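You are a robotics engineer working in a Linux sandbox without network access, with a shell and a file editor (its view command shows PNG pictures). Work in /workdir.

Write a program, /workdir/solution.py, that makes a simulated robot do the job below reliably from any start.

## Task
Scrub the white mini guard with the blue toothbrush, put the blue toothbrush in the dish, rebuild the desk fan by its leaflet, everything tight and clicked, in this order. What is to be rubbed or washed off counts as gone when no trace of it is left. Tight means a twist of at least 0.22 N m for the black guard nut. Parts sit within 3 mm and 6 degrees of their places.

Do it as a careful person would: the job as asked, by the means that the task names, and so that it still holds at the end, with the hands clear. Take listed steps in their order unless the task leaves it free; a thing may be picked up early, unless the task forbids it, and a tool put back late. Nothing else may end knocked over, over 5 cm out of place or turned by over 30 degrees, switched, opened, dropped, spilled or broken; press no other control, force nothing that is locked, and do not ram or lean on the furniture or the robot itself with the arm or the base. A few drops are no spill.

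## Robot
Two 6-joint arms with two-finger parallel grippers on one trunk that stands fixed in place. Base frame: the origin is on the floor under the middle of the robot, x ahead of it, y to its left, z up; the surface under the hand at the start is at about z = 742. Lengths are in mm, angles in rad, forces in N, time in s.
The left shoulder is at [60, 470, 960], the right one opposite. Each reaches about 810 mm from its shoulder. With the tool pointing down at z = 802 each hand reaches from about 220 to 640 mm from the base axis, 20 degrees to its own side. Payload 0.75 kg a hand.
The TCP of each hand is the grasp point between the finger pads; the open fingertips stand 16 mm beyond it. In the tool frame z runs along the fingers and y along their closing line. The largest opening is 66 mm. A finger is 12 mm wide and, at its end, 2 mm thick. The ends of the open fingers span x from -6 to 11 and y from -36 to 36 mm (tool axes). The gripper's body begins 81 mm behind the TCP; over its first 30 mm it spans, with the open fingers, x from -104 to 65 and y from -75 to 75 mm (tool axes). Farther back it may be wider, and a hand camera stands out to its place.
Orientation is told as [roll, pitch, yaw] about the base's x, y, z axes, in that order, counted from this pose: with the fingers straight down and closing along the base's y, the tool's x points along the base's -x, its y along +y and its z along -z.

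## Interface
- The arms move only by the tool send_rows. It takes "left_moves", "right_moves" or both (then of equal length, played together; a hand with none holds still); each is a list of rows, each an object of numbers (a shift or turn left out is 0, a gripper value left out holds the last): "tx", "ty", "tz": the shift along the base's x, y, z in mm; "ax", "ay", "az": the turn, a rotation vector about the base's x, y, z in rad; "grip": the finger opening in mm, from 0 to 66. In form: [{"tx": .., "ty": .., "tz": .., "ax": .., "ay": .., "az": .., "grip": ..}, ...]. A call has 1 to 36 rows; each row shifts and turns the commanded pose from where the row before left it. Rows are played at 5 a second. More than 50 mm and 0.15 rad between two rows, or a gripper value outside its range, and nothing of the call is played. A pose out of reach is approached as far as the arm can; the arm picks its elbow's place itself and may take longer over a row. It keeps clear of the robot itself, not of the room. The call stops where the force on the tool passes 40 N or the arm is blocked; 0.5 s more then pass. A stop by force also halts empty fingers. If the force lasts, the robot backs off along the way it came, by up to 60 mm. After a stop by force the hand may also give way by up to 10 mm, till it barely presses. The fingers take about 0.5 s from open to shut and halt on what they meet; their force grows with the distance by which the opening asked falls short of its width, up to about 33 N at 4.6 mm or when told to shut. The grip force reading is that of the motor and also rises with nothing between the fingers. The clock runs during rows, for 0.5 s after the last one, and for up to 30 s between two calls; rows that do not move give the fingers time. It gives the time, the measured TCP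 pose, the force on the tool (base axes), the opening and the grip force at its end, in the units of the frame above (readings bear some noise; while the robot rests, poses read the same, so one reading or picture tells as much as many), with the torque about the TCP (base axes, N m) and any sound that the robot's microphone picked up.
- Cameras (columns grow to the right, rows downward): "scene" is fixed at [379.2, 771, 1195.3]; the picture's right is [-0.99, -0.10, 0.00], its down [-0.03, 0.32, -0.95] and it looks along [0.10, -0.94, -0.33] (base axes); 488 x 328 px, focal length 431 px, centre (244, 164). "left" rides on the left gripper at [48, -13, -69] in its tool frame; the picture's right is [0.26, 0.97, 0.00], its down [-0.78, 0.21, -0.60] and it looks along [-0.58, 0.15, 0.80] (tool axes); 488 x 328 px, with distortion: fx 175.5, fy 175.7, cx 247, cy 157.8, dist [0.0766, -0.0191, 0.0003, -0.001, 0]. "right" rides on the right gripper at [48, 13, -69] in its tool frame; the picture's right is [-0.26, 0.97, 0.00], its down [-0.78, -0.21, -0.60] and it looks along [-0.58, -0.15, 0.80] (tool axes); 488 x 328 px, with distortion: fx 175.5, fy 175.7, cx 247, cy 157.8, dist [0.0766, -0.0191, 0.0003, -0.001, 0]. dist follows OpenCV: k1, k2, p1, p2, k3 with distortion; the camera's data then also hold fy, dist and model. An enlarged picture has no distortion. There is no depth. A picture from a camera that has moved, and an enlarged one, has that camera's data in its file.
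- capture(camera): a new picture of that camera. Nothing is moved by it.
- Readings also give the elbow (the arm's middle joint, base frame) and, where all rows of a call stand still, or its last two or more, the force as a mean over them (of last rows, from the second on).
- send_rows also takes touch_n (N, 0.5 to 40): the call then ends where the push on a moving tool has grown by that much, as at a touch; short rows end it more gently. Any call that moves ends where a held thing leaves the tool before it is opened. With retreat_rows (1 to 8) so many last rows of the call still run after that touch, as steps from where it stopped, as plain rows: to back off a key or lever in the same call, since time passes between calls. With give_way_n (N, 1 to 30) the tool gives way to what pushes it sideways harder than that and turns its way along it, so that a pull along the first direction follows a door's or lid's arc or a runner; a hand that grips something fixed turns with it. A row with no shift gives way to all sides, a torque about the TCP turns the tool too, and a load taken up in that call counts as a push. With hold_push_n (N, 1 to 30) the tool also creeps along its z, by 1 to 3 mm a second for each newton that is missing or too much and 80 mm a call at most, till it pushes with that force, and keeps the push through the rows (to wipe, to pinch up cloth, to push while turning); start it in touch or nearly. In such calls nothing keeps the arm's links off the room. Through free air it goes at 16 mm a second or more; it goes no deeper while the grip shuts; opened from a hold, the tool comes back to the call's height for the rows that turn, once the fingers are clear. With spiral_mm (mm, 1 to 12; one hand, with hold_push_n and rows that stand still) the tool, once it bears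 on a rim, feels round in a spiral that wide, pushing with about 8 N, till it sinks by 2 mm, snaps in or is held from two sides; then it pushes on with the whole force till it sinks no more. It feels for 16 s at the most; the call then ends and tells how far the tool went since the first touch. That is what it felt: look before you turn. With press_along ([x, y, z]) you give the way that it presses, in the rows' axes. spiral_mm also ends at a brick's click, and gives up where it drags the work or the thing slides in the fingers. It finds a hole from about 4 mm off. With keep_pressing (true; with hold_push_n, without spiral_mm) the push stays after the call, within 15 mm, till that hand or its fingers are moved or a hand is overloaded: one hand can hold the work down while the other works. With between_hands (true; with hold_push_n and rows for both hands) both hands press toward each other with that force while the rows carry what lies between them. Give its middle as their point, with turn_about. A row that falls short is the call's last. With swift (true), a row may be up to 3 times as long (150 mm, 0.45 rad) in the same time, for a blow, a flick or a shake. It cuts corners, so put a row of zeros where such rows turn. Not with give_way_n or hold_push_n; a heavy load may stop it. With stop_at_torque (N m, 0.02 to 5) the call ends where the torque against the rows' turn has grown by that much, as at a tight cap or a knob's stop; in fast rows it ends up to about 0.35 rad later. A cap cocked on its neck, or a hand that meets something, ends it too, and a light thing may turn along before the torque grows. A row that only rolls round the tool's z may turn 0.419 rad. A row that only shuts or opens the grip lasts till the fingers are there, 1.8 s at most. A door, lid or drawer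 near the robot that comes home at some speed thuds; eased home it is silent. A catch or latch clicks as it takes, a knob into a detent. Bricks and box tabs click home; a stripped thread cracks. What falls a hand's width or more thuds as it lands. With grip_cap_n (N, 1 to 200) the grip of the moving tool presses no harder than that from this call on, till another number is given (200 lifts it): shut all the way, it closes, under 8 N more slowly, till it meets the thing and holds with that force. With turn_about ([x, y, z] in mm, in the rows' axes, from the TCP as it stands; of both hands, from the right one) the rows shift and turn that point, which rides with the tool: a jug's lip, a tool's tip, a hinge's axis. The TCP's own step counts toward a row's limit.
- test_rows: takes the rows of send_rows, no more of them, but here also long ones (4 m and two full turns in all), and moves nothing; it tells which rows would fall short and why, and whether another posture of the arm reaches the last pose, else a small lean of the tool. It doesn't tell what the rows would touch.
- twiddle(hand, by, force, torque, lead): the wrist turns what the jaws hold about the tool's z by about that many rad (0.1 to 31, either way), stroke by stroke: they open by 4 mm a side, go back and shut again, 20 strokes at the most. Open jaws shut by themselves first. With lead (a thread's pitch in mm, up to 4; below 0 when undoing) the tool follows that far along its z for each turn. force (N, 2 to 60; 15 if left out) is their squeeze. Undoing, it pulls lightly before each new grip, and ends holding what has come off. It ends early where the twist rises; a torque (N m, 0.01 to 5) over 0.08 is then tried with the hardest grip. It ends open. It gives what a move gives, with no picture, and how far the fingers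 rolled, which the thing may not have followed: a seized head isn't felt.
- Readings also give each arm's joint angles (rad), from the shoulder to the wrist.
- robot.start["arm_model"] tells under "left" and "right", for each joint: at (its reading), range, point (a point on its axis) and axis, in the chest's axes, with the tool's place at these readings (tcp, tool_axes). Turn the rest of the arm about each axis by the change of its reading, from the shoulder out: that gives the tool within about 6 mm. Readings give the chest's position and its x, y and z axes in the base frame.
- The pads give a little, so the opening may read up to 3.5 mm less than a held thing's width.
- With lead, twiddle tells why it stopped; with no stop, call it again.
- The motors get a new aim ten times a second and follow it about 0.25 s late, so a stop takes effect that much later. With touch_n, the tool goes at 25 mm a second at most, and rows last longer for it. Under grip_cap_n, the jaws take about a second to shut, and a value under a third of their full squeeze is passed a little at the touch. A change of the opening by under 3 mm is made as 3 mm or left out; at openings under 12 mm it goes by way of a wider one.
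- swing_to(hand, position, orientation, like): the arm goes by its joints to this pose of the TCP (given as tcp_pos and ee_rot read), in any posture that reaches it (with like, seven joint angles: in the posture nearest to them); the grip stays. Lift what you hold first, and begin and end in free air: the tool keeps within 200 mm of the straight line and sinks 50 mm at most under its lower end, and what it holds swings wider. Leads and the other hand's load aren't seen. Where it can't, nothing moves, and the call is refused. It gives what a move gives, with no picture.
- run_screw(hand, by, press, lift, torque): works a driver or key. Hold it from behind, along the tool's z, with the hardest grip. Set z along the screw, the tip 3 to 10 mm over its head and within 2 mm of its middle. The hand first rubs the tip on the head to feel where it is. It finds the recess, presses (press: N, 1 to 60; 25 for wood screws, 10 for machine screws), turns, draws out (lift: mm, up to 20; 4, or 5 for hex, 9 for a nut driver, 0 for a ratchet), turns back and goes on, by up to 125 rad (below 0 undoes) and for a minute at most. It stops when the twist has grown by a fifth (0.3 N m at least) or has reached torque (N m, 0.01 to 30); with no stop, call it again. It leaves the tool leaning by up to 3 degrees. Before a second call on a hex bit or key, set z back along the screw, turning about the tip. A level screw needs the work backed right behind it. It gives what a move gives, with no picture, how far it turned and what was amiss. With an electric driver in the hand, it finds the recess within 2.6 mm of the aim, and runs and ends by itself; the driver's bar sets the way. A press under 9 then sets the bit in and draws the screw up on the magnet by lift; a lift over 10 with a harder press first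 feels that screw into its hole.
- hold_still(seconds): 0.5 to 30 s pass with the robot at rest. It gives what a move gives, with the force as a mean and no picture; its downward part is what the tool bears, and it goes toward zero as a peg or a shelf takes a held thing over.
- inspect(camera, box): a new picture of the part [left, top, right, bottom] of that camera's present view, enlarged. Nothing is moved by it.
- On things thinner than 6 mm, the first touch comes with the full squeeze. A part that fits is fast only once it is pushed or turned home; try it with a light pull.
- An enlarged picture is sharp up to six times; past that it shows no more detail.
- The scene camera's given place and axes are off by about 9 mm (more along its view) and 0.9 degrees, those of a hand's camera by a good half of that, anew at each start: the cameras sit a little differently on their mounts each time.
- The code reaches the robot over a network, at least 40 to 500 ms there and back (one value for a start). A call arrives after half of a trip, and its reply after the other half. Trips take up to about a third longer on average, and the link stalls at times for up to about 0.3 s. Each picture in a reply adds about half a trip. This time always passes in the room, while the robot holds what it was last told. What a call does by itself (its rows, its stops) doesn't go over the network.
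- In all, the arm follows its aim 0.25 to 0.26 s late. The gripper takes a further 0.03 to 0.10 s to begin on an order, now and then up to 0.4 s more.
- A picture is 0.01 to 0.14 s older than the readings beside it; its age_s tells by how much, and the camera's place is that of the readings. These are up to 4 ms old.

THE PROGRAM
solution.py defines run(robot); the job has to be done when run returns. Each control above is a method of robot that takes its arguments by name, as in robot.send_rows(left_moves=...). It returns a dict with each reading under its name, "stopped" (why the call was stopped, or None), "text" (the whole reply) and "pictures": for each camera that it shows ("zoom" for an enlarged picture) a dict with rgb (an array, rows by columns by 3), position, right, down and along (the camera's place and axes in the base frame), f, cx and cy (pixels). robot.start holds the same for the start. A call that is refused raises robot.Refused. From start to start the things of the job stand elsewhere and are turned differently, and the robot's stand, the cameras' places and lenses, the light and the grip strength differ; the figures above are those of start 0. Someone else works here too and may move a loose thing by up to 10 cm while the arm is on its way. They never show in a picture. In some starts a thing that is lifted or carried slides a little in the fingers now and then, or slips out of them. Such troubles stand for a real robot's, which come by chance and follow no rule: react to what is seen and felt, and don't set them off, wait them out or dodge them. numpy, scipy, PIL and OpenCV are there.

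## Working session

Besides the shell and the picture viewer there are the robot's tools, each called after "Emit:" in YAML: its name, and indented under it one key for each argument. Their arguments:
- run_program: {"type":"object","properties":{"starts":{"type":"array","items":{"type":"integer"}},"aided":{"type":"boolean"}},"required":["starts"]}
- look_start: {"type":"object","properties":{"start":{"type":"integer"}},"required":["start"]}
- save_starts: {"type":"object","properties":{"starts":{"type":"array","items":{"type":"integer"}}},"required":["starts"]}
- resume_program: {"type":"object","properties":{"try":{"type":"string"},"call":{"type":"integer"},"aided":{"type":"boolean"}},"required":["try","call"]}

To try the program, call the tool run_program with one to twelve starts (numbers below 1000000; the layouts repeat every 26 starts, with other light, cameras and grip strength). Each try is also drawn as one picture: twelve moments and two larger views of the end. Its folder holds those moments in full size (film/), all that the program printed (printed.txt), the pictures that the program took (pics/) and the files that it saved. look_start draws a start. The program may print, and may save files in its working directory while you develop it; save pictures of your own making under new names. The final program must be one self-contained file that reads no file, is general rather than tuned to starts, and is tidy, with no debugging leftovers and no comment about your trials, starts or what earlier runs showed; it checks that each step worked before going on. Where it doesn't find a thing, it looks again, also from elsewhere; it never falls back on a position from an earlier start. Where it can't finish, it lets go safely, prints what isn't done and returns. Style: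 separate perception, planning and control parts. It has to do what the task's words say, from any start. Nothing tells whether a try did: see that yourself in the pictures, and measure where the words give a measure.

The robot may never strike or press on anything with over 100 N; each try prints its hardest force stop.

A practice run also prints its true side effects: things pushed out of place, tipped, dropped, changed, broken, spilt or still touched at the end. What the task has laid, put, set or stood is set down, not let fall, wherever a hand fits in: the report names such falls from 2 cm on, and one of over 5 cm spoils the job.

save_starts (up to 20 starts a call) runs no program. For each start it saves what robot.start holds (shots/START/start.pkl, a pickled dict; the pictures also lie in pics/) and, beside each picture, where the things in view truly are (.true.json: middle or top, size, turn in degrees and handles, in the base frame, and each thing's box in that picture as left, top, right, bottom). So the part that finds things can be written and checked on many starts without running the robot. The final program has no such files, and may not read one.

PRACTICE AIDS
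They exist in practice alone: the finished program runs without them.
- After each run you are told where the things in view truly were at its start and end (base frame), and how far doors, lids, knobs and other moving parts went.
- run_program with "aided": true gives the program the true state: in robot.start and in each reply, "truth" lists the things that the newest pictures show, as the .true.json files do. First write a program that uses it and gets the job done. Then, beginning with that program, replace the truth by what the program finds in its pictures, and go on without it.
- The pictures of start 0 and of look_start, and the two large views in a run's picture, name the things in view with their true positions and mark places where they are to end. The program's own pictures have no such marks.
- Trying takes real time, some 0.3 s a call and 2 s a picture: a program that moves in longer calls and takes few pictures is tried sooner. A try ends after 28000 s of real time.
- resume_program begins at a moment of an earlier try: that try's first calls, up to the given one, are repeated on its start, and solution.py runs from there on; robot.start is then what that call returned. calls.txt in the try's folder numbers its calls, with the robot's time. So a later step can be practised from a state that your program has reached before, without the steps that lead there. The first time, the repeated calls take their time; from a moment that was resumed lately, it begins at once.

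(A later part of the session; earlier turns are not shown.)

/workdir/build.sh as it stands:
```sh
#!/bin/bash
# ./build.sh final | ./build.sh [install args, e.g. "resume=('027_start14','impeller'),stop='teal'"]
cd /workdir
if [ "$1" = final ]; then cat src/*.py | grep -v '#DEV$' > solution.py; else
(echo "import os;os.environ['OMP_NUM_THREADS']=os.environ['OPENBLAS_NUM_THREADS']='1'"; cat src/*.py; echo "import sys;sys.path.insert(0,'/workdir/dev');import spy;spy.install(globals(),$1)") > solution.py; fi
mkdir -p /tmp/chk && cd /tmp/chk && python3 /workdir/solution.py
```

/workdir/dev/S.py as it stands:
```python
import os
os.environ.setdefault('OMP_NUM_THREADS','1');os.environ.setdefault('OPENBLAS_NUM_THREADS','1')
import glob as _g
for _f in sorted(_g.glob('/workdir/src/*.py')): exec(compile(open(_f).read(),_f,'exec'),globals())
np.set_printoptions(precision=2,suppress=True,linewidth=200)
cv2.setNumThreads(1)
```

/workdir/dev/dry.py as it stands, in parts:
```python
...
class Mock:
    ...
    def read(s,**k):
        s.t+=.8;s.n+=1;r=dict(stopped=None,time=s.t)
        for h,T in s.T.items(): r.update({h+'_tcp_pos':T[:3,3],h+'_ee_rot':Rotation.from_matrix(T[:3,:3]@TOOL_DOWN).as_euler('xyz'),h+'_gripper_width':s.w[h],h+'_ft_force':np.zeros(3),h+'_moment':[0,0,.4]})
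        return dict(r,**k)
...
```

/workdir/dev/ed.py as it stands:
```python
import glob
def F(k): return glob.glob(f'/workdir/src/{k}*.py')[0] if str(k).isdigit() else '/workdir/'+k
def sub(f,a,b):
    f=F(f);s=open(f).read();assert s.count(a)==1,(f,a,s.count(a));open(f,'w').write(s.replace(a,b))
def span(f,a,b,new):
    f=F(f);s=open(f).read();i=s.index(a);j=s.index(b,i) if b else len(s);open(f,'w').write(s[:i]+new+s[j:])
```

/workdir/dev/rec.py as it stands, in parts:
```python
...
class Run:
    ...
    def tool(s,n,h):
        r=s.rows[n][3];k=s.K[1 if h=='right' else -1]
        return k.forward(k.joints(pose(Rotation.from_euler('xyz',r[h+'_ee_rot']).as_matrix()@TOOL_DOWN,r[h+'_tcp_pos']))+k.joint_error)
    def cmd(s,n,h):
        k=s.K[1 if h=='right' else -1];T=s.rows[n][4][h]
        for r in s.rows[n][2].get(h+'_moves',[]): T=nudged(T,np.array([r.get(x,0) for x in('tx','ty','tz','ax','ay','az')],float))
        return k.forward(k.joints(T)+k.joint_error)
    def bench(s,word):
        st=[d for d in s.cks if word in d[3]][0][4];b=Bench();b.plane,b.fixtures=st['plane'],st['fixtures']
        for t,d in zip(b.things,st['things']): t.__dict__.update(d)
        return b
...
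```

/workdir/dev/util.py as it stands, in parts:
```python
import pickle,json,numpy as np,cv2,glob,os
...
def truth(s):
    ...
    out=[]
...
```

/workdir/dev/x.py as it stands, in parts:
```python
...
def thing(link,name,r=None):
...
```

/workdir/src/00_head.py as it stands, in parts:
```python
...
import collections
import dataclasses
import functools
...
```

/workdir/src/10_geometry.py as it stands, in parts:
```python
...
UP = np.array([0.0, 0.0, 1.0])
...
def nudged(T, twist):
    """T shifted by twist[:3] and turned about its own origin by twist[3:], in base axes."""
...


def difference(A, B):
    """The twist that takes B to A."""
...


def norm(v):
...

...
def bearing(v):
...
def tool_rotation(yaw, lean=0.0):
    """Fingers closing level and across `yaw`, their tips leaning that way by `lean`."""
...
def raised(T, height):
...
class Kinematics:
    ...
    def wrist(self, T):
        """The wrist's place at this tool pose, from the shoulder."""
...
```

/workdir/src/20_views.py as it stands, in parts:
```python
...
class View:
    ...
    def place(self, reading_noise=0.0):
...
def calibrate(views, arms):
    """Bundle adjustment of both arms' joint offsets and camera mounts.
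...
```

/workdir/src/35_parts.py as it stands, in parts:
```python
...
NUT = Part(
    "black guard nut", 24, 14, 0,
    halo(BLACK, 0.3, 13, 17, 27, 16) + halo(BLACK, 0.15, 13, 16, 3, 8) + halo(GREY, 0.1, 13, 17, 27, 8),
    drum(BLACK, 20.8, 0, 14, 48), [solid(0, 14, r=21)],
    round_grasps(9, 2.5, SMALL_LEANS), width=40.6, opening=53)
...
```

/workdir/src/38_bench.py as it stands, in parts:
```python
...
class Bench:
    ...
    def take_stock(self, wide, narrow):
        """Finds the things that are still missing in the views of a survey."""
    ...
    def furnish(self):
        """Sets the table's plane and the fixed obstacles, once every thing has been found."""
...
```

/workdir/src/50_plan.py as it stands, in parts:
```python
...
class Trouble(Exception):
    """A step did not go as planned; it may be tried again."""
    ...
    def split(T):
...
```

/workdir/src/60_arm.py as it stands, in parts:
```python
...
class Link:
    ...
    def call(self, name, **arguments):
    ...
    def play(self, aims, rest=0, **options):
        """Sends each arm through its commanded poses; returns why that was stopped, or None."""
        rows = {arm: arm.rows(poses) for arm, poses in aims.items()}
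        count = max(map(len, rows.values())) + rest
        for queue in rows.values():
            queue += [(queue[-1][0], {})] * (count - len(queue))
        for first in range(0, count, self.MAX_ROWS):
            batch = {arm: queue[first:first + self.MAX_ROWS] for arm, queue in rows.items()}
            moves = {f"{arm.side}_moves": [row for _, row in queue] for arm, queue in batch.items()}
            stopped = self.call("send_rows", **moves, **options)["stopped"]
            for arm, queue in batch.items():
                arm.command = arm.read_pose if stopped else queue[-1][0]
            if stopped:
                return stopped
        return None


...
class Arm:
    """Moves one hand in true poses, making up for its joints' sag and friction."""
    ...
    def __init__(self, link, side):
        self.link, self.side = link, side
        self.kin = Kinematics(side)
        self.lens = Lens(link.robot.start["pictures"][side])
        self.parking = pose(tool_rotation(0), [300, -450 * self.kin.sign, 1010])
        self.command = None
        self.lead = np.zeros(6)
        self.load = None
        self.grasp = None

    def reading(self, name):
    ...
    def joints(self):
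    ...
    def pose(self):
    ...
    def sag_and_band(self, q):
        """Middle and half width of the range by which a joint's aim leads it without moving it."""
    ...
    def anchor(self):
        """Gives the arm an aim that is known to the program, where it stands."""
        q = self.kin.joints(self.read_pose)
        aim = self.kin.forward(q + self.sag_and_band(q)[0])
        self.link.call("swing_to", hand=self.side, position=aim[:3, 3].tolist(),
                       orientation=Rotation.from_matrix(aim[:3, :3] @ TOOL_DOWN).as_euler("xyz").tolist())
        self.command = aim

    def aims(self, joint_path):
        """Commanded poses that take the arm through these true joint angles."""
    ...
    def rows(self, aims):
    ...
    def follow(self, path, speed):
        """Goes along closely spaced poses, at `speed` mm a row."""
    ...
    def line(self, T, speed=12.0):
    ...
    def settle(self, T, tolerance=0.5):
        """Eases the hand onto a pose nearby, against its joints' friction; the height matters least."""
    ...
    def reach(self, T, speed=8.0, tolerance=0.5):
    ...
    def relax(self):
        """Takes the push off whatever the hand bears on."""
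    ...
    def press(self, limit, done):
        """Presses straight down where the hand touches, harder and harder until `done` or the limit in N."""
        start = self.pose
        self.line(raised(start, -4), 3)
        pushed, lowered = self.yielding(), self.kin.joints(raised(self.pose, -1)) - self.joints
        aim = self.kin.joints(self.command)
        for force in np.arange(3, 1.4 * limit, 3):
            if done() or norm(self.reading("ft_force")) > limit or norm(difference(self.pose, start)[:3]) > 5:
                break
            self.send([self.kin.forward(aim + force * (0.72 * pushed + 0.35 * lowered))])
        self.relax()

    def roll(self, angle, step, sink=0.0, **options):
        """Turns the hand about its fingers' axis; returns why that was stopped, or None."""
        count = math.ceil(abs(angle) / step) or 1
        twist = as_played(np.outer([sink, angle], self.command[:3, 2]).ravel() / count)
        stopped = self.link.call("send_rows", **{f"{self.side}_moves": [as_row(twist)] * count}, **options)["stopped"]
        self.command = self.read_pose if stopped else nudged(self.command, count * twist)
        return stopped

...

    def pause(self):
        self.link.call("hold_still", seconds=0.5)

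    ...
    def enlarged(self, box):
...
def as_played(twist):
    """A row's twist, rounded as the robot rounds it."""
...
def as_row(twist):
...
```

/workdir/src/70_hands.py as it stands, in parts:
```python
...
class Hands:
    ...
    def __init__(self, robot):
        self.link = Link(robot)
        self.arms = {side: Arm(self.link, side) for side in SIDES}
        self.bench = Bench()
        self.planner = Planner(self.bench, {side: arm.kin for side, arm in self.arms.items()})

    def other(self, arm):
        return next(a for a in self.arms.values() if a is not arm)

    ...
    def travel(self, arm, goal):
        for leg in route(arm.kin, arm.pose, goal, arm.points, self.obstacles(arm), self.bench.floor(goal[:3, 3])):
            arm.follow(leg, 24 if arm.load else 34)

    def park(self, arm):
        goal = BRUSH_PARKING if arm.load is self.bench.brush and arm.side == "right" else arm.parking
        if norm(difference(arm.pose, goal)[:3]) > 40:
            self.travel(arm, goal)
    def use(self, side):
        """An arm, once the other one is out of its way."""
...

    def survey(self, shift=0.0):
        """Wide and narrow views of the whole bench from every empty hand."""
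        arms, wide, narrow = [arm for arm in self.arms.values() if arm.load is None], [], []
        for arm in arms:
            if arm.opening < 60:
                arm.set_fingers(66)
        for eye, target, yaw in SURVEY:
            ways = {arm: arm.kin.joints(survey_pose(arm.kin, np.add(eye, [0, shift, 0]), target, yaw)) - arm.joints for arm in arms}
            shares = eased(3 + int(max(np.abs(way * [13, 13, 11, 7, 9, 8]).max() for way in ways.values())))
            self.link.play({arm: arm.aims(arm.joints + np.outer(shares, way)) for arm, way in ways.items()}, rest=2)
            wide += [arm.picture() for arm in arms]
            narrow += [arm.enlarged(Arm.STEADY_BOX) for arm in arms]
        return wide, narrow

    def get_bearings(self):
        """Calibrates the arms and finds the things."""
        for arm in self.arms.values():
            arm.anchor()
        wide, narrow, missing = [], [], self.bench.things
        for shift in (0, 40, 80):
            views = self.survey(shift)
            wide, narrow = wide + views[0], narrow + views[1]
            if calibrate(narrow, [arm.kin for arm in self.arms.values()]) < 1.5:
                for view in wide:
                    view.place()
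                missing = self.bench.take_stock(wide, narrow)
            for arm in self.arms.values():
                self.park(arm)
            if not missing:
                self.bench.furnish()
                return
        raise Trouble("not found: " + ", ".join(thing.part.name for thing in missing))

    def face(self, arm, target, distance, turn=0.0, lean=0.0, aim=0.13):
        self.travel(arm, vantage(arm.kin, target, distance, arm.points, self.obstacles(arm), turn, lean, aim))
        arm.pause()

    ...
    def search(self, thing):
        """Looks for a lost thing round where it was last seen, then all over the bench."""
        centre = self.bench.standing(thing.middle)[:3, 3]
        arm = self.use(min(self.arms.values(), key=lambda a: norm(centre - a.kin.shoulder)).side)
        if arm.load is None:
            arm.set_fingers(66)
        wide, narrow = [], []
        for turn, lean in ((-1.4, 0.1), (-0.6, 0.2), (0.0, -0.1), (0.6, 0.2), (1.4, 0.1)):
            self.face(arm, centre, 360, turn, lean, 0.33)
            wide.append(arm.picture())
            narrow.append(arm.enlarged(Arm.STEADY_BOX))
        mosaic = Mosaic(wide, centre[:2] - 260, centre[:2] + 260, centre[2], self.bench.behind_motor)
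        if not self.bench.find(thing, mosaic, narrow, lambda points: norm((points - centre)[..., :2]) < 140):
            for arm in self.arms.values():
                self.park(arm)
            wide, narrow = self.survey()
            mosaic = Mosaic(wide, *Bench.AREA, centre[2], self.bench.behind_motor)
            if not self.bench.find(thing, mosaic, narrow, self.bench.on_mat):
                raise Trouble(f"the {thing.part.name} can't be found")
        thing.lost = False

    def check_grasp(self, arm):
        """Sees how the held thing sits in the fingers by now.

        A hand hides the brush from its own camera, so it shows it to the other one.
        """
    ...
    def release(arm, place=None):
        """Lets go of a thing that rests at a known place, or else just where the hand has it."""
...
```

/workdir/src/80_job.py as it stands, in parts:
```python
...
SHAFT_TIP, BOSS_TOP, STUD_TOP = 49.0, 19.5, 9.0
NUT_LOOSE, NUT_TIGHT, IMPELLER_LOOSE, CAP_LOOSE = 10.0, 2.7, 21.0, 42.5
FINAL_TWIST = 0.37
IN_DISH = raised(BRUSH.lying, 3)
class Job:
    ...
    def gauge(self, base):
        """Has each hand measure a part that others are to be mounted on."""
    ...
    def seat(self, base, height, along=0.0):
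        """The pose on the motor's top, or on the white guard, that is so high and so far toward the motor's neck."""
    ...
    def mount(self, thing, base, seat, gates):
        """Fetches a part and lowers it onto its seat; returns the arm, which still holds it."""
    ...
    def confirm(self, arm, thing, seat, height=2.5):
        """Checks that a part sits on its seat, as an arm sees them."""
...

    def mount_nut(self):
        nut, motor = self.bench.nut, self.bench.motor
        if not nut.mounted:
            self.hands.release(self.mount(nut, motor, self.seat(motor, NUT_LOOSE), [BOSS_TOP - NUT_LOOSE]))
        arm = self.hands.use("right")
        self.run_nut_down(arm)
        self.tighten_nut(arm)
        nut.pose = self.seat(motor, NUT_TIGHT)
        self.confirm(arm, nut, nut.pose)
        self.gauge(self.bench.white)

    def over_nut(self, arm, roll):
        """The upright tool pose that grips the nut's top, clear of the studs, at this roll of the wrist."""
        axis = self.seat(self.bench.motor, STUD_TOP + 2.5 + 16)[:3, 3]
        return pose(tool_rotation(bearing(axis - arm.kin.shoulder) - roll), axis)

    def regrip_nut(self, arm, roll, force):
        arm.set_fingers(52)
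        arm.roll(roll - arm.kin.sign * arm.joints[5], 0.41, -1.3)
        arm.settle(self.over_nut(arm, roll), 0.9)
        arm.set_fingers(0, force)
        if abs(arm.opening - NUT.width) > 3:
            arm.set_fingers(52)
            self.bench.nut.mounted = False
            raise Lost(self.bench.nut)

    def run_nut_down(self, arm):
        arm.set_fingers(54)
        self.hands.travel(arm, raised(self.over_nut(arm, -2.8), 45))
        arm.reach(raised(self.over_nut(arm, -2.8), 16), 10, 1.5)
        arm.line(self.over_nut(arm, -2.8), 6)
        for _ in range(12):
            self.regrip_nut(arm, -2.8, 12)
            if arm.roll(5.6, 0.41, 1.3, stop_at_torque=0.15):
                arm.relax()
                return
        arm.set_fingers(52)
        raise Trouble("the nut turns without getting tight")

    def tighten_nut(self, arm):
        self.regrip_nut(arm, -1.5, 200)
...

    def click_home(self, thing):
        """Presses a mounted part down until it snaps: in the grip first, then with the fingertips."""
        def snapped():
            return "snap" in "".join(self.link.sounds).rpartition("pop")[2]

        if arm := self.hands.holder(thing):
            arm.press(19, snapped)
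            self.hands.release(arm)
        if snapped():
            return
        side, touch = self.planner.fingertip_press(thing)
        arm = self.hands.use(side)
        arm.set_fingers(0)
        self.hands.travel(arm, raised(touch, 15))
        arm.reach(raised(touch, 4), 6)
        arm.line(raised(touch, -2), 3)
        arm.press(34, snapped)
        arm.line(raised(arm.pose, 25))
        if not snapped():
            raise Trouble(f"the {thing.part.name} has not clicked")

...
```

```bash
cd /workdir/dev && cat > rows.py <<'EOF'
"""RUN side n1 n2: per call tool pose, lead, force"""
from rec import *
R=Run(sys.argv[1]);h=sys.argv[2];a,b=map(int,sys.argv[3:5])
k=R.K[1 if h=='right' else -1];arm=Arm.__new__(Arm);arm.kin=k
for n,d in R.rows.items():
    if a<=n<=b and h+'_moves' in d[2]:
        T=R.tool(n,h);C=R.cmd(n,h);q=k.joints(T);sag,band=arm.sag_and_band(q);r=d[3]
        print(n,len(d[2][h+'_moves']),'%.1f,%.1f,%.1f'%tuple(T[:3,3]),'j6 %.2f'%q[5],'lead',*((k.joints(C)-sag-q)*1e3).round().astype(int),'F',*np.round(r[h+'_ft_force']).astype(int),'M',r[h+'_moment'][2],'w',r[h+'_gripper_width'],(r['stopped'] or '')[30:60],r.get('heard') or '')
print('band',(band*1e3).round())
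EOF
python3 rows.py 044_start41 right 542 556; python3 rows.py 044_start41 right 596 620
```

```text
542 36 393.1,-149.6,922.6 j6 -2.80 lead 3 17 -12 1 2 -1 F -2 -2 0 M 0.02 w 53.8  
543 2 394.1,-149.1,908.9 j6 -2.80 lead 3 18 2 0 -2 1 F 1 1 2 M 0.01 w 53.8  
544 5 394.7,-148.6,879.2 j6 -2.80 lead 3 15 4 1 -2 1 F 0 0 0 M -0.04 w 53.8  
545 4 394.8,-147.8,864.3 j6 -2.80 lead 2 15 8 2 -6 0 F 0 0 0 M -0.02 w 53.8  
546 2 394.6,-147.9,863.9 j6 -2.80 lead 2 15 7 2 -4 0 F 2 0 0 M 0.0 w 53.8  
547 1 394.5,-148.2,863.7 j6 -2.80 lead 2 13 4 0 -1 0 F 0 0 0 M 0.0 w 53.8  
548 1 394.6,-148.0,862.8 j6 -2.80 lead 3 17 5 2 -2 -1 F 0 0 1 M 0.01 w 53.8  
549 3 393.1,-147.8,860.1 j6 -2.80 lead 1 12 4 -1 -2 -1 F -1 0 3 M 0.0 w 41.0  
550 14 393.1,-148.1,859.3 j6 2.79 lead 1 14 2 0 -1 14 F 1 1 1 M 0.04 w 41.0  
551 2 393.1,-148.1,859.3 j6 2.79 lead 0 14 1 2 1 11 F 0 0 -1 M -0.02 w 52.3  
552 14 394.4,-151.9,860.5 j6 2.43 lead 11 13 3 -5 -10 -5223 F 2 2 4 M 0.03 w 52.3  the arm was blocked (hand on  
553 8 395.7,-152.7,860.9 j6 3.06 lead 15 -9 -6 -10 -9 -5870 F 1 2 -1 M -0.01 w 52.3  
554 1 396.0,-152.6,861.3 j6 3.07 lead 18 -12 -3 -18 -18 -5868 F 1 1 -2 M 0.0 w 52.3  
555 1 396.2,-152.1,863.0 j6 3.07 lead 18 -10 3 -17 -14 -5868 F 4 3 -1 M -0.02 w 52.3  
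556 1 396.3,-151.9,863.3 j6 3.07 lead 18 14 -7 -18 -11 -5867 F -2 -1 -1 M -0.01 w 52.3  
band [ 2. 16.  8.  3.  4.  2.]
596 1 398.5,-151.5,861.1 j6 -2.54 lead 22 18 -9 -23 0 -266 F 1 1 0 M -0.02 w 51.9  
597 3 396.4,-147.7,861.3 j6 -2.53 lead 14 20 -12 -26 9 -269 F 1 3 1 M -0.05 w 40.6  
598 14 391.1,-151.7,860.6 j6 -0.26 lead -3 29 -25 14 -6 3054 F -1 -1 3 M -0.01 w 40.6  the torque grew by the amount 
599 1 391.1,-151.7,860.6 j6 -0.26 lead 0 0 0 -1 0 3 F 0 -2 -3 M -0.01 w 40.6  
600 2 392.1,-150.1,863.7 j6 -0.26 lead 1 7 -1 -4 7 5 F 1 2 -2 M 0.03 w 51.9  
601 4 392.1,-148.7,869.9 j6 -1.52 lead 8 5 21 -28 -24 26 F 0 -2 0 M 0.04 w 51.9  
602 1 393.5,-146.8,869.2 j6 -1.52 lead 6 19 26 -19 -27 21 F -1 0 0 M 0.03 w 51.9  
603 1 393.1,-147.5,863.3 j6 -1.52 lead 11 18 27 -30 -26 28 F 0 0 1 M 0.0 w 51.9  
604 1 392.9,-147.4,864.1 j6 -1.52 lead 7 13 23 -22 -23 21 F -2 -2 1 M 0.02 w 51.9  
605 1 393.0,-147.3,864.1 j6 -1.52 lead 7 15 23 -23 -21 21 F -2 -1 0 M 0.03 w 51.9  
606 1 392.7,-147.7,864.0 j6 -1.52 lead 8 17 23 -23 -24 22 F -3 -2 -1 M 0.02 w 51.9  
607 1 392.6,-147.5,863.2 j6 -1.52 lead 7 17 24 -23 -24 21 F -1 -2 1 M 0.01 w 51.9  
608 1 391.9,-147.6,863.3 j6 -1.53 lead 8 -9 22 -26 -25 23 F 1 0 -1 M 0.03 w 51.9  
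609 1 392.5,-146.7,863.8 j6 -1.53 lead 8 -5 23 -28 -22 24 F 2 1 -2 M 0.03 w 51.9  
610 1 392.1,-147.1,864.0 j6 -1.53 lead 8 -4 23 -28 -25 24 F 0 0 -1 M 0.01 w 51.9  
611 1 394.1,-145.6,865.0 j6 -1.53 lead 11 -10 31 -34 -23 30 F 3 3 0 M -0.01 w 51.9  
612 1 394.1,-145.6,865.2 j6 -1.53 lead 11 -12 29 -34 -21 30 F 3 1 -1 M -0.06 w 51.9  
613 1 394.1,-145.7,865.4 j6 -1.53 lead 11 -8 29 -35 -22 31 F 2 3 -1 M 0.0 w 51.9  
614 3 392.6,-146.6,865.6 j6 -1.53 lead 10 -6 28 -34 -29 31 F 0 0 0 M -0.03 w 40.2  
615 2 392.7,-146.5,865.6 j6 -1.46 lead 8 -6 27 -29 -27 39 F 0 0 0 M 0.06 w 40.2  
616 2 392.8,-146.5,865.6 j6 -1.37 lead 9 -5 26 -30 -25 36 F 1 0 1 M 0.07 w 40.2  
617 2 392.9,-146.5,865.5 j6 -1.29 lead 8 -3 22 -28 -20 35 F 1 1 0 M 0.04 w 40.2  
618 2 393.0,-146.4,865.5 j6 -1.21 lead 8 -3 21 -27 -18 32 F 0 0 1 M 0.06 w 40.2  
619 2 393.0,-146.5,865.5 j6 -1.13 lead 8 -2 20 -27 -16 38 F 1 2 -1 M 0.06 w 40.2  
620 2 393.0,-146.4,865.5 j6 -1.05 lead 7 -1 18 -25 -13 32 F 2 3 0 M 0.04 w 40.2  
band [ 2. 16.  8.  3.  4.  2.]
```

```bash
cd /workdir/dev && cat > /tmp/e.py <<'EOF'
from ed import *
sub(60,'''                arm.command = arm.read_pose if stopped else queue[-1][0]
''','''                arm.note_command(queue[-1][0], stopped)
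''')
sub(60,'''        self.command = None
''','''        self.command = None
        self.adrift = True
''')
sub(60,'''        self.command = aim

''','''        self.command, self.adrift = aim, False

    def note_command(self, aim, stopped):
        """After a stop the arm's aim is only roughly known, until it is anchored again."""
        self.command = self.read_pose if stopped else aim
        self.adrift = self.adrift or bool(stopped)

''')
span(60,'''    def roll(self''','''    def pause''','''    def roll(self, angle, step, **options):
        """Turns the hand about its fingers' axis; returns why that was stopped, or None."""
        count = math.ceil(abs(angle) / step) or 1
        twist = as_played(np.r_[0, 0, 0, angle / count * self.command[:3, 2]])
        stopped = self.link.call("send_rows", **{f"{self.side}_moves": [as_row(twist)] * count}, **options)["stopped"]
        self.note_command(nudged(self.command, count * twist), stopped)
        return stopped

    def set_fingers(self, opening, force=200):
        rows = [{"grip": float(opening)}] + [{}] * (1 if opening else 2)
        reply = self.link.call("send_rows", **{f"{self.side}_moves": rows}, grip_cap_n=force)
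        self.note_command(self.command, reply["stopped"])

''')
sub(70,'''            arm.follow(leg, 24 if arm.load else 34)
''','''            arm.follow(leg, 24 if arm.load else 34)
            if arm.adrift:
                with contextlib.suppress(Trouble):
                    arm.anchor()
''')
sub('00','import dataclasses','import contextlib\nimport dataclasses')
span(80,'''    def mount_nut(self):''','''    def click_home''','''    def mount_nut(self):
        nut, motor = self.bench.nut, self.bench.motor
        if not nut.mounted:
            self.hands.release(self.mount(nut, motor, self.seat(motor, NUT_LOOSE), [BOSS_TOP - NUT_LOOSE]))
        arm = self.hands.use("right")
        self.confirm(arm, nut, self.seat(motor, (NUT_LOOSE + NUT_TIGHT) / 2), 6.5)
        self.run_nut_down(arm)
        self.tighten_nut(arm)
        nut.pose = self.seat(motor, NUT_TIGHT)
        self.confirm(arm, nut, nut.pose)
        self.gauge(self.bench.white)

    def over_nut(self, arm, roll):
        """The upright tool pose that grips the nut's top, above the studs, at this roll of the wrist."""
        tips = self.seat(self.bench.motor, STUD_TOP + 3)[:3, 3]
        tips[2] = max(tips[2], self.bench.nut.pose[2, 3] + 6)
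        return pose(tool_rotation(bearing(tips - arm.kin.shoulder) - roll), tips + 16 * UP)

    def approach_nut(self, arm, roll):
        arm.set_fingers(66)
        self.hands.travel(arm, raised(self.over_nut(arm, roll), 45))
        arm.reach(raised(self.over_nut(arm, roll), 16), 10, 1.5)
        arm.line(self.over_nut(arm, roll), 6)

    def grip_nut(self, arm, roll, force):
        arm.settle(self.over_nut(arm, roll), 0.8)
        arm.relax()
        arm.set_fingers(0, force)
        if abs(arm.opening - NUT.width) > 3:
            arm.set_fingers(66)
            raise Trouble("the fingers have missed the nut")

    def run_nut_down(self, arm):
        """Spins the nut in a light grip until it bears; the open fingers go back outside the studs."""
        nut = self.bench.nut
        self.approach_nut(arm, -NUT_STROKE / 2)
        for _ in range(12):
            self.grip_nut(arm, -NUT_STROKE / 2, 12)
            stopped = arm.roll(NUT_STROKE, 0.41, stop_at_torque=0.15)
            if stopped:
                arm.relax()
            arm.set_fingers(66)
            if stopped or arm.roll(-NUT_STROKE, 0.41):
                arm.line(raised(arm.pose, 30))
                return
            nut.pose = raised(nut.pose, -NUT_PITCH * NUT_STROKE / (2 * math.pi))
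        raise Trouble("the nut turns without getting tight")

    def tighten_nut(self, arm):
        self.approach_nut(arm, -1.0)
        self.grip_nut(arm, -1.0, 200)
        twist = 0.0
        for _ in range(35):
            stopped = arm.roll(0.04 if twist > 0.12 else 0.08, 0.04)
            twist = arm.reading("moment")[2]
            if stopped or twist > FINAL_TWIST:
                break
        above_studs = arm.pose[2, 3] - 16 > self.seat(self.bench.motor, STUD_TOP - 1)[2, 3]
        arm.relax()
        arm.set_fingers(66)
        arm.line(raised(arm.pose, 45))
        if twist < 0.8 * FINAL_TWIST or not above_studs:
            raise Trouble("the nut is not tight yet")

''')
sub(80,'FINAL_TWIST = 0.37','NUT_PITCH, NUT_STROKE, FINAL_TWIST = 1.5, 5.6, 0.37')
EOF
python3 - < /tmp/e.py; cd ..; ./build.sh "resume=('044_start41','tighten'),troubles=3"; sed -n '500,508p' runs/044_start41/calls.txt; wc -l runs/044_start41/calls.txt
```

```text
500 895.4 s send_rows
501 898.2 s send_rows
502 899.5 s hold_still
503 899.8 s inspect
504 904.0 s send_rows
505 905.4 s hold_still
506 905.7 s inspect
507 910.3 s send_rows
508 911.7 s send_rows
789 runs/044_start41/calls.txt
```

Emit:
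resume_program:
  try: "044_start41"
  call: 506

```text
start 41: the program ran to its end; ended at 1437 s after 322 calls; force stops 0; side effects: none; picture: runs/045_start41/film.png
truly, at the start (base frame, mm): blue toothbrush middle [419.0, -282.0, 759.0], turned -177.0 degrees; white mini guard middle [383.0, 91.0, 769.0], turned -93.0 degrees; dish top [275.0, -171.0, 746.0], turned -90.0 degrees; teal front guard middle [625.0, -161.0, 765.0], turned -180.0 degrees; black guard nut middle [578.0, 242.0, 749.0], turned 134.0 degrees; yellow impeller middle [637.0, 85.0, 762.0], turned 111.0 degrees; orange rim cap middle [343.0, -69.0, 750.0], turned 154.0 degrees; orange rim cap middle [399.0, 267.0, 750.0], turned 2.0 degrees; yellow shaft cap middle [318.0, 301.0, 753.0], turned 90.0 degrees; brass thumb nut middle [265.0, 300.0, 749.0], turned 90.0 degrees; front motor shield middle [400.0, 331.0, 756.0], turned -90.0 degrees; white thermal fuse middle [318.0, 356.0, 754.0], turned -90.0 degrees; brass thumb nut middle [265.0, 352.0, 749.0], turned 90.0 degrees; rotor middle [515.0, 321.0, 820.0], turned 90.0 degrees; dish middle [275.0, -171.0, 748.0], turned -90.0 degrees; drilled block middle [515.0, 321.0, 764.0], turned 90.0 degrees
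truly, at the end (base frame, mm): blue toothbrush middle [277.0, -168.0, 752.0], turned 89.0 degrees; white mini guard middle [395.0, -147.0, 864.0], turned 90.0 degrees; dish top [275.0, -171.0, 746.0], turned -90.0 degrees; teal front guard middle [395.0, -148.0, 898.0], turned -90.0 degrees; black guard nut middle [395.0, -146.0, 846.0], turned 51.0 degrees; yellow impeller middle [397.0, -142.0, 877.0], turned 106.0 degrees; orange rim cap middle [282.0, -146.0, 887.0], turned 64.0 degrees; orange rim cap middle [508.0, -147.0, 887.0], turned 3.0 degrees; brown plug middle [425.0, -529.0, 770.0], turned 90.0 degrees; brown lead middle [443.0, -436.0, 751.0]; brown plug middle [461.0, -529.0, 770.0], turned 90.0 degrees; front motor shield middle [400.0, 331.0, 756.0], turned -90.0 degrees; yellow shaft cap middle [318.0, 301.0, 753.0], turned 90.0 degrees; brass thumb nut middle [265.0, 300.0, 749.0], turned 90.0 degrees; blue plug middle [497.0, -529.0, 770.0], turned 90.0 degrees; brush rest middle [390.0, -284.0, 752.0], turned -87.0 degrees
```

```bash
cd /workdir; cat runs/045_start41/trace.txt | cut -c1-150 | head -150
```

```text
506 0 cal 0.00 [ -6.7  -1.3   3.2  34.2 -15.9  15.1  -6.7   5.    5.8] [-5.   0.9  3.2  1.1 11.6  8.3  4.4  1.  -2.6]
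509 909 ===== tighten the guard nut cpu 0
509 909 pick black guard nut left cost 7 lean 0.59 [577.5 237.7 740.7] -> [ 394.  -148.1  844.1]
515 922   fit black pick 1.00/1.0 at [578.4 237.9 740. ] d 0.9 0.2 -0.8 /-0 1 -0
518 925   fit black take 0.85/1.0 at [578.6 237.9 739.9] d 0.2 -0.0 -0.0 /0 -0 -0
521 929   settle 2 0.6 0.2 -0.7 /-0 -1 0
522 930   took 40.2
523 932 fit_on
528 942   fit black check_grasp 1.00/1.0 at [ 393.1 -152.   866.2] d -0.5 -2.0 -0.1 /-12 -6 -5
533 948   settle 4 0.5 -0.0 0.7 /1 -1 -3
535 951   descend True 0.1 -0.2 0.5 /-3 -1 -1 [-3.2, 7.5, 1.5]
536 951   fit black check_grasp 0.90/1.0 at [ 394.1 -150.1  844.1] d 0.2 -0.3 -0.4 /4 -2 -2
536 951   relax release [ 392.  -143.6  865.7] [-3.2, 7.5, 1.5] -0.02
547 972   fit black measure 0.97/1.0 at [ 393.9 -148.2  844.8] d -0.2 1.9 0.7 /-7 4 0
554 985   settle 2 0.1 -0.4 -1.7 /0 -1 -0
554 985   relax grip_nut [ 394.1 -148.5  865.1] [-0.1, 1.0, -2.2] -0.01
560 999   settle 1 -0.1 -0.0 0.9 /2 -3 3
560 999   relax grip_nut [ 393.9 -148.1  866.3] [-2.5, -0.9, 1.7] 0.02
568 1015   settle 3 -0.5 0.5 -1.1 /6 -1 -0
568 1015   relax grip_nut [ 393.5 -147.6  863. ] [0.1, -0.9, 1.3] -0.01
576 1031   settle 3 -0.7 -0.2 -0.3 /-2 2 3
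576 1031   relax grip_nut [ 393.3 -148.3  862.4] [-0.5, -0.7, 1.1] 0.0
582 1045   settle 1 -0.6 -0.4 0.6 /-3 2 -1
582 1045   relax grip_nut [ 393.4 -148.5  862.7] [-1.5, -1.2, -0.2] -0.02
588 1059   settle 1 -0.8 0.1 0.4 /0 -1 -1
588 1059   relax grip_nut [ 393.2 -148.   862.5] [-0.8, 0.0, -1.1] -0.03
595 1074   settle 2 0.3 0.8 0.6 /4 -7 4
595 1074   relax grip_nut [ 394.3 -147.4  862.7] [-0.9, -0.9, 0.7] -0.05
598 1082 ** send_rows stopped in row 13 (right hand): the torque grew by the amount asked; the commanded pose is now the measured one None
598 1082   relax run_nut_down [ 393.5 -148.3  861.8] [0.3, -0.3, -0.5] -0.12
607 1099   settle 1 -0.3 -0.4 -0.2 /1 2 -1
607 1099   relax grip_nut [ 393.7 -148.5  861.9] [-1.0, -0.5, 1.0] 0.0
610 1103   relax tighten_nut [ 393.5 -148.7  861.7] [2.4, 0.8, -0.4] 0.38
619 1119   fit black measure 0.93/1.0 at [ 393.9 -148.1  837.7] d -0.1 0.0 0.9 /-13 -4 0
626 1135   fit white measure 0.94/0.9 at [ 393.9 -149.7  835.3] d -0.5 -0.8 -0.4 /-2 -3 1
633 1150   fit white measure 0.91/0.9 at [ 394.  -148.8  835.7] d 0.1 0.9 0.4 /0 1 -2
633 1150 ===== click the impeller on cpu 2
633 1150 pick yellow impeller left cost 2 lean 0.80 [634.5  76.6 740.3] -> [ 394.1 -148.1  855.1]
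638 1161   fit yellow pick 1.00/1.0 at [634.9  76.5 739.9] d 0.4 -0.1 -0.4 /1 0 -0
640 1164   fit yellow take 0.99/1.0 at [634.4  76.5 739.7] d -0.4 -0.0 -0.2 /0 -0 -0
645 1170   settle 4 0.3 0.1 0.7 /-0 -1 -1
646 1172   took 34.3
647 1173 fit_on
651 1181   fit yellow check_grasp 1.00/1.0 at [ 392.  -150.1  897.1] d -0.7 -1.2 -0.4 /3 -6 -5
661 1192   settle 9 -0.3 1.1 -0.5 /-1 1 5
663 1196   descend True -0.2 0.1 2.7 /-10 -5 5 [0.1, -1.8, 1.9]
664 1196   fit yellow check_grasp 1.00/1.0 at [ 394.  -149.8  858.5] d 0.2 0.1 0.8 /-5 -3 1
669 1202   relax press [ 391.4 -142.5  896.9] [9.1, -17.2, 11.5] -0.01
670 1203   relax release [ 391.4 -142.6  896.8] [5.8, -11.7, -0.9] 0.0
682 1224   settle 4 0.3 -0.2 -0.1 /1 -4 -1
688 1231 ** send_rows None snap
688 1231   relax press [ 395.6 -148.   912. ] [-2.4, -3.0, 19.1] 0.03
690 1234 ===== mount the teal guard cpu 3
690 1234 pick teal front guard right cost 1 lean 0.44 [ 623.5 -164.5  740.4] -> [ 394.2 -148.8  873.7]
695 1240   fit teal pick 0.87/0.9 at [ 623.4 -164.3  740.2] d -0.1 0.2 -0.2 /-2 -5 -1
698 1244   fit teal take 0.88/0.8 at [ 623.3 -164.1  740.1] d -0.1 0.2 -0.1 /0 -1 -0
701 1248   settle 2 0.3 -0.1 -1.0 /1 -4 2
702 1250   took 36.3
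703 1251 fit_on
709 1262   fit teal check_grasp 0.85/0.9 at [ 394.8 -150.2  901.7] d 0.7 -0.9 -0.5 /3 3 -4
716 1270   settle 6 0.7 -0.5 -0.1 /-4 -6 -0
718 1274   descend True -0.2 -0.9 -0.5 /-3 -2 -4 [0.5, 0.0, 2.6]
719 1274   fit teal check_grasp 0.78/0.6 at [ 394.2 -150.3  874. ] d 0.2 -0.4 0.8 /5 -0 0
719 1274   relax release [ 394.1 -151.9  925.9] [0.5, 0.0, 2.6] 0.09
728 1290   fit teal measure 0.85/0.8 at [ 393.9 -150.1  874.1] d -0.4 0.2 0.1 /-4 2 4
728 1290 ===== click the far rim cap on cpu 4
728 1290 pick orange rim cap left cost 10 lean 0.15 [399.3 263.9 744.1] -> [306.6  54.9 741.3]
733 1303   fit orange pick 1.00/1.0 at [399.1 264.4 743.9] d -0.2 0.4 -0.2 /-1 -1 0
736 1307   fit orange take 1.00/1.0 at [398.8 264.8 743.8] d -0.2 0.4 -0.1 /-0 -0 0
738 1310   settle 1 -0.1 0.4 -0.9 /-3 -1 1
739 1311   took 14.8
740 1312 set_down
745 1320   fit orange check_grasp 1.00/1.0 at [305.5  53.5 762.5] d -1.2 -0.8 -3.1 /-12 -43 2
751 1329   relax release [313.1  53.5 767.2] [-0.9, 2.3, 0.7] -0.04
754 1333 pick orange rim cap right cost 3 lean 0.15 [306.6  54.9 741.3] -> [ 507.2 -149.3  877.6]
760 1346   fit orange pick 1.00/1.0 at [308.3  55.2 741.1] d 1.7 0.3 -0.3 /1 -1 -0
764 1350   fit orange take 1.00/1.0 at [307.9  55.1 740.9] d -0.3 -0.1 -0.2 /0 -0 -0
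769 1356   settle 4 -0.6 0.4 -0.5 /-5 1 -0
770 1358   took 14.8
771 1359 fit_on
775 1367   fit orange check_grasp 1.00/1.0 at [ 509.2 -149.5  904. ] d 2.2 -0.9 -1.3 /-17 -23 0
784 1377   settle 8 0.0 0.1 -0.7 /1 -1 -1
786 1380   descend True 0.3 -0.5 1.1 /5 -6 -1 [2.7, 1.4, 1.3]
787 1380   fit orange check_grasp 1.00/1.0 at [ 507.8 -149.7  878.6] d 0.2 -0.0 -0.2 /-3 3 1
790 1384 ** send_rows None snap
790 1384   relax press [ 506.2 -149.4  900.6] [0.1, 0.0, 11.7] 0.01
791 1385   relax release [ 506.1 -149.4  900.7] [-1.1, 0.0, 1.7] 0.01
794 1389 ===== click the near rim cap on cpu 7
794 1389 pick orange rim cap right cost 3 lean 0.00 [ 514.7 -298.1  740.4] -> [ 281.2 -148.4  878.7]
799 1396   fit orange pick 1.00/1.0 at [ 514.9 -297.4  740.3] d 0.3 0.7 -0.1 /0 -1 -0
802 1399   fit orange take 1.00/1.0 at [ 514.2 -297.5  740.1] d -0.7 -0.1 -0.2 /0 -0 0
805 1404   settle 2 0.1 0.3 -0.6 /2 -2 -2
806 1405   took 14.4
807 1406 fit_on
811 1414   fit orange check_grasp 1.00/1.0 at [ 282.  -148.5  904.1] d 1.3 -0.4 -1.7 /-14 -40 -1
816 1420   settle 4 0.5 0.2 0.6 /3 -4 -0
818 1424   descend True -0.0 0.2 -0.5 /1 0 -2 [0.0, 0.6, 1.7]
819 1424   fit orange check_grasp 1.00/1.0 at [ 281.3 -148.3  879. ] d 0.1 -0.2 0.7 /-0 7 -1
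823 1428 ** send_rows None snap
823 1428   relax press [ 282.9 -147.8  900.8] [-1.9, -3.9, 21.2] 0.01
824 1430   relax release [ 282.9 -147.9  901. ] [-0.7, 0.0, 3.3] 0.0
827 1434 ===== clear the hands cpu 8
828 1437 !! The job is done.
```

View /workdir/runs/045_start41/film.png

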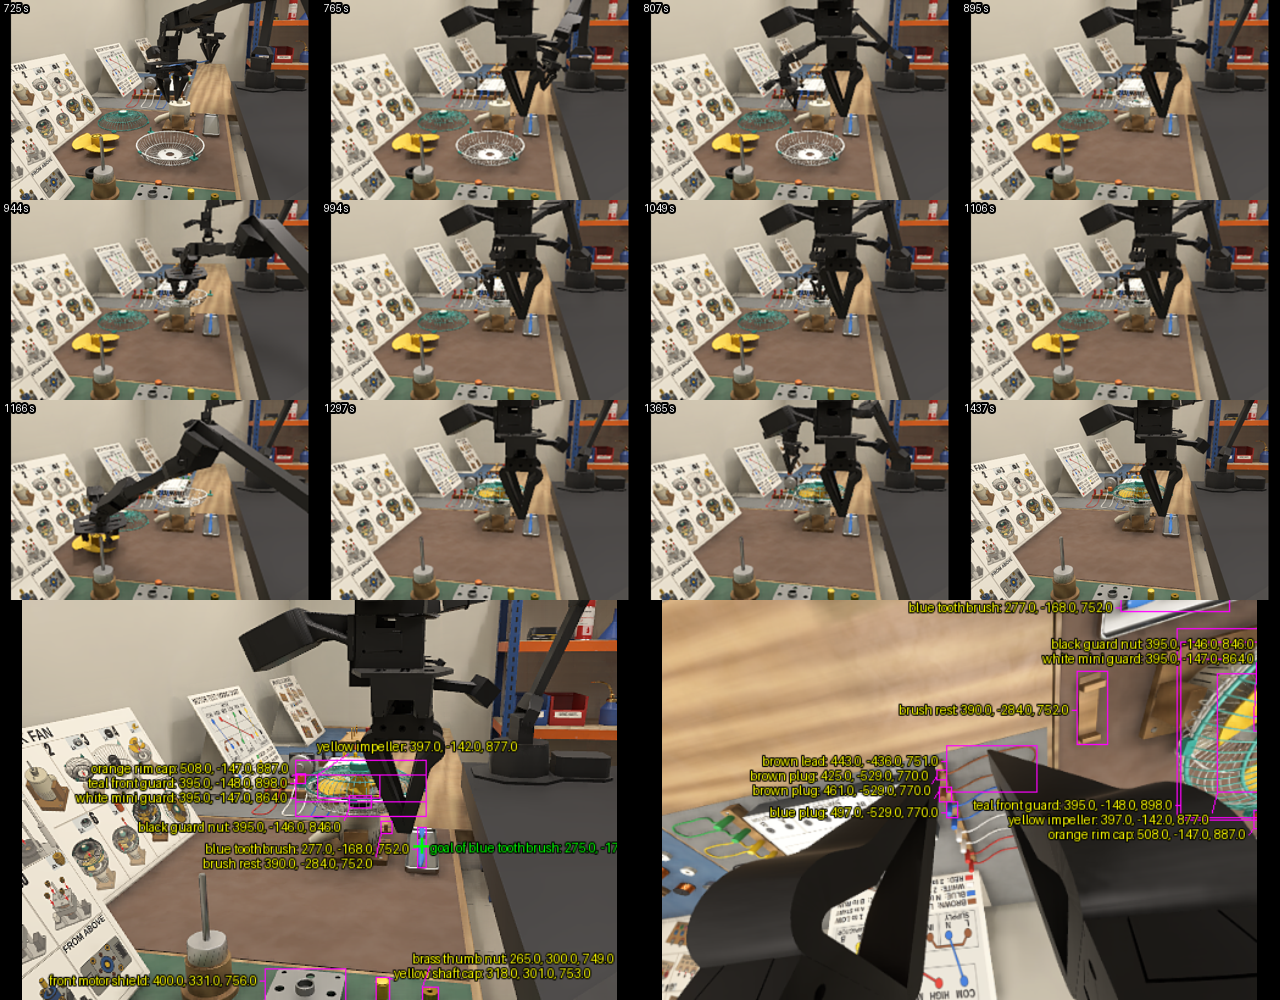

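```bash
cd /workdir; cp -r src old/src_045; ls runs/045_start41; cd dev; python3 rows.py 045_start41 left 662 671;  python3 rows.py 045_start41 right 682 690
```

```text
calls.txt
data.pkl
film
film.png
fits
pics
printed.txt
solution.py
trace.txt
662 5 391.4,-142.2,919.9 j6 0.07 lead -3 26 -9 16 11 -18 F 1 -2 1 M 0.0 w 34.3  
663 8 391.6,-142.6,899.7 j6 0.07 lead -3 26 -5 11 7 -13 F 0 -2 2 M 0.01 w 34.3  
665 3 391.5,-142.8,897.4 j6 0.07 lead -3 19 -1 8 6 -4 F 2 -4 4 M -0.03 w 34.3  
666 1 391.5,-142.8,897.1 j6 0.07 lead -3 25 4 9 13 -4 F 4 -6 6 M -0.04 w 34.3  
667 1 391.5,-142.7,897.1 j6 0.07 lead -2 33 8 5 21 2 F 5 -9 7 M 0.0 w 34.3  
668 1 391.5,-142.6,897.1 j6 0.07 lead -2 40 13 8 27 -3 F 6 -12 9 M -0.01 w 34.3  
669 1 391.4,-142.5,896.9 j6 0.08 lead -4 47 19 17 34 -15 F 9 -17 12 M -0.01 w 34.3  
670 1 391.4,-142.6,896.8 j6 0.09 lead 0 0 -3 2 5 -2 F 6 -12 -1 M 0.0 w 34.3  
671 1 391.3,-142.6,896.9 j6 0.09 lead 0 0 0 0 0 -1 F 5 -10 -3 M -0.02 w 34.3  
band [ 2. 20.  8.  3.  4.  2.]
682 1 395.8,-147.6,915.7 j6 0.02 lead -2 -6 -12 5 7 0 F 0 0 -2 M 0.01 w 0.0  
683 3 395.6,-147.7,913.5 j6 0.02 lead -2 19 5 4 -4 -3 F -1 -2 6 M 0.01 w 0.0  
684 3 395.9,-147.7,913.4 j6 0.02 lead -1 16 11 2 -11 -1 F 0 0 11 M 0.02 w 0.0  
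685 1 395.9,-147.8,913.4 j6 0.02 lead -1 25 9 3 -6 -2 F -2 -1 12 M 0.01 w 0.0  
686 1 395.9,-147.8,913.3 j6 0.02 lead -1 29 14 3 -8 -2 F -2 -4 16 M 0.04 w 0.0  
687 1 396.0,-147.8,913.3 j6 0.02 lead -1 35 17 2 -10 -2 F -2 -2 20 M 0.0 w 0.0  
688 1 395.6,-148.0,912.0 j6 0.02 lead -1 40 17 2 -8 0 F -2 -3 19 M 0.03 w 0.0  snap
689 1 395.6,-148.0,912.2 j6 0.02 lead 0 0 1 0 -1 0 F 1 0 4 M -0.01 w 0.0  
690 4 396.2,-148.4,935.5 j6 0.02 lead 0 -16 -3 2 0 -1 F 0 1 -2 M -0.04 w 0.0  
band [ 2. 15.  8.  3.  4.  2.]
```

```bash
cd /workdir/dev && cat > /tmp/e.py <<'EOF'
from ed import *
span(70,'''        wide, narrow, missing = [], [], self.bench.things''','''    def face(''','''        wide, narrow = self.survey()
        if calibrate(narrow, [arm.kin for arm in self.arms.values()]) > 1.5:
            raise Trouble("the pictures of the hands' cameras do not agree")
        for view in wide:
            view.place()
        if missing := self.bench.take_stock(wide, narrow):
            raise Trouble("not found: " + ", ".join(thing.part.name for thing in missing))
        self.bench.furnish()

''')
sub(70,'''    def survey(self, shift=0.0):
        """Wide and narrow views of the whole bench from every empty hand."""
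        arms, wide, narrow = [arm for arm in self.arms.values() if arm.load is None], [], []
''','''    def survey(self):
        """Wide and narrow views of the whole bench from every empty hand, from other places than last time."""
        arms, wide, narrow = [arm for arm in self.arms.values() if arm.load is None], [], []
        shift = next(self.survey_shifts)
''')
sub(70,'''            narrow += [arm.enlarged(Arm.STEADY_BOX) for arm in arms]
''','''            narrow += [arm.enlarged(Arm.STEADY_BOX) for arm in arms]
        for arm in arms:
            self.park(arm)
''')
sub(70,'''for side, arm in self.arms.items()})

''','''for side, arm in self.arms.items()})
        self.survey_shifts = itertools.cycle((0, 40, 80))

''')
sub(60,'''            if done() or norm(self.reading("ft_force")) > limit or norm(difference(self.pose, start)[:3]) > 5:''',
'''            felt = self.reading("ft_force")
            if done() or felt[2] > limit or norm(felt) > 35 or norm(difference(self.pose, start)[:3]) > 5:''')
EOF
python3 - < /tmp/e.py; cat > sm.py <<'EOF'
"""summary of runs: steps, troubles, stops"""
import sys,glob,re
for f in sorted(glob.glob(f'/workdir/runs/{sys.argv[1]}*/trace.txt')):
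    L=open(f).read().split('\n');print('#',f.split('/')[-2],'L%d'%(int(f.split('start')[1].split('/')[0])%26),'rubs',sum('   rub' in l for l in L),'holds',sum('turn_in_place' in l for l in L),'steps',*[l.split()[0] for l in L if '=====' in l])
    for i,l in enumerate(L):
        if 'CRASH' in l: print('\n'.join(L[i:])[-700:])
        elif '!!' in l or '**' in l and 'None snap' not in l and 'torque grew' not in l:
            l=re.sub(r'Trying to (\w+)[^:]*:',r'\1:',l).replace('; the commanded pose is now the measured one','').replace('send_rows ','').replace('stopped in ','').replace(' (the readings are from after the stop)','').replace(' the ',' ').replace(' None','')
            print('  ',l[:110])
EOF
python3 dry.py 15 | cut -c1-300; free -g | head -2; cd ..; ./build.sh "troubles=7"
```

```text
               total        used        free      shared  buff/cache   available
Mem:               3           0           3           0           0           3
Traceback (most recent call last):
  File "/workdir/dev/dry.py", line 54, in <module>
    else: dry(int(a),seed)
          ~~~^^^^^^^^^^^^^
  File "/workdir/dev/dry.py", line 48, in dry
    M.Job.rub,M.Job.persist,M.Hands.pick=rub,per,pick;M.Job.TRIES=1;M.print=lambda x:x.startswith('Try') and log.append(x);t0=time.time();job.run()
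                                                                                                                                          ~~~~~~~^^
  File "/workdir/src/80_job.py", line 37, in run
    while to_do and self.persist(*to_do[0]):
                    ~~~~~~~~~~~~^^^^^^^^^^^
  File "/workdir/dev/dry.py", line 46, in per
    def per(j,name,step): r.step=name.split()[0]+name.split()[2][:3];return per0(j,name,step)
                                                                            ~~~~^^^^^^^^^^^^^
  File "/workdir/src/80_job.py", line 47, in persist
    step()
    ~~~~^^
  File "/workdir/src/80_job.py", line 90, in scrub
    self.hands.set_down(self.hands.pick(guard, leg), leg.end)
                        ~~~~~~~~~~~~~~~^^^^^^^^^^^^
  File "/workdir/dev/dry.py", line 47, in pick
    def pick(h,t,l): log.append('%s%s%s'%(t.part.name.replace('black','nut')[:2],l.side[0].upper(),'%.0f'%l.cost if l.cost>0 else ''));return pick0(h,t,l)
                                                                                                                                              ~~~~~^^^^^^^
  File "/workdir/src/70_hands.py", line 210, in pick
    self.travel(arm, backed(thing.pose @ leg.grasp.tool, 55))
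    ~~~~~~~~~~~^^^^^^^^^^^^^^^^^^^^^^^^^^^^^^^^^^^^^^^^^^^^^^
  File "/workdir/src/70_hands.py", line 59, in travel
    arm.anchor()
    ~~~~~~~~~~^^
  File "/workdir/src/60_arm.py", line 103, in anchor
    self.link.call("swing_to", hand=self.side, position=aim[:3, 3].tolist(),
    ~~~~~~~~~~~~~~^^^^^^^^^^^^^^^^^^^^^^^^^^^^^^^^^^^^^^^^^^^^^^^^^^^^^^^^^^
                   orientation=Rotation.from_matrix(aim[:3, :3] @ TOOL_DOWN).as_euler("xyz").tolist())
                   ^^^^^^^^^^^^^^^^^^^^^^^^^^^^^^^^^^^^^^^^^^^^^^^^^^^^^^^^^^^^^^^^^^^^^^^^^^^^^^^^^^^
  File "/workdir/src/60_arm.py", line 17, in call
    reply = getattr(self.robot, name)(**arguments)
            ~~~~~~~^^^^^^^^^^^^^^^^^^
AttributeError: 'Mock' object has no attribute 'swing_to'
```

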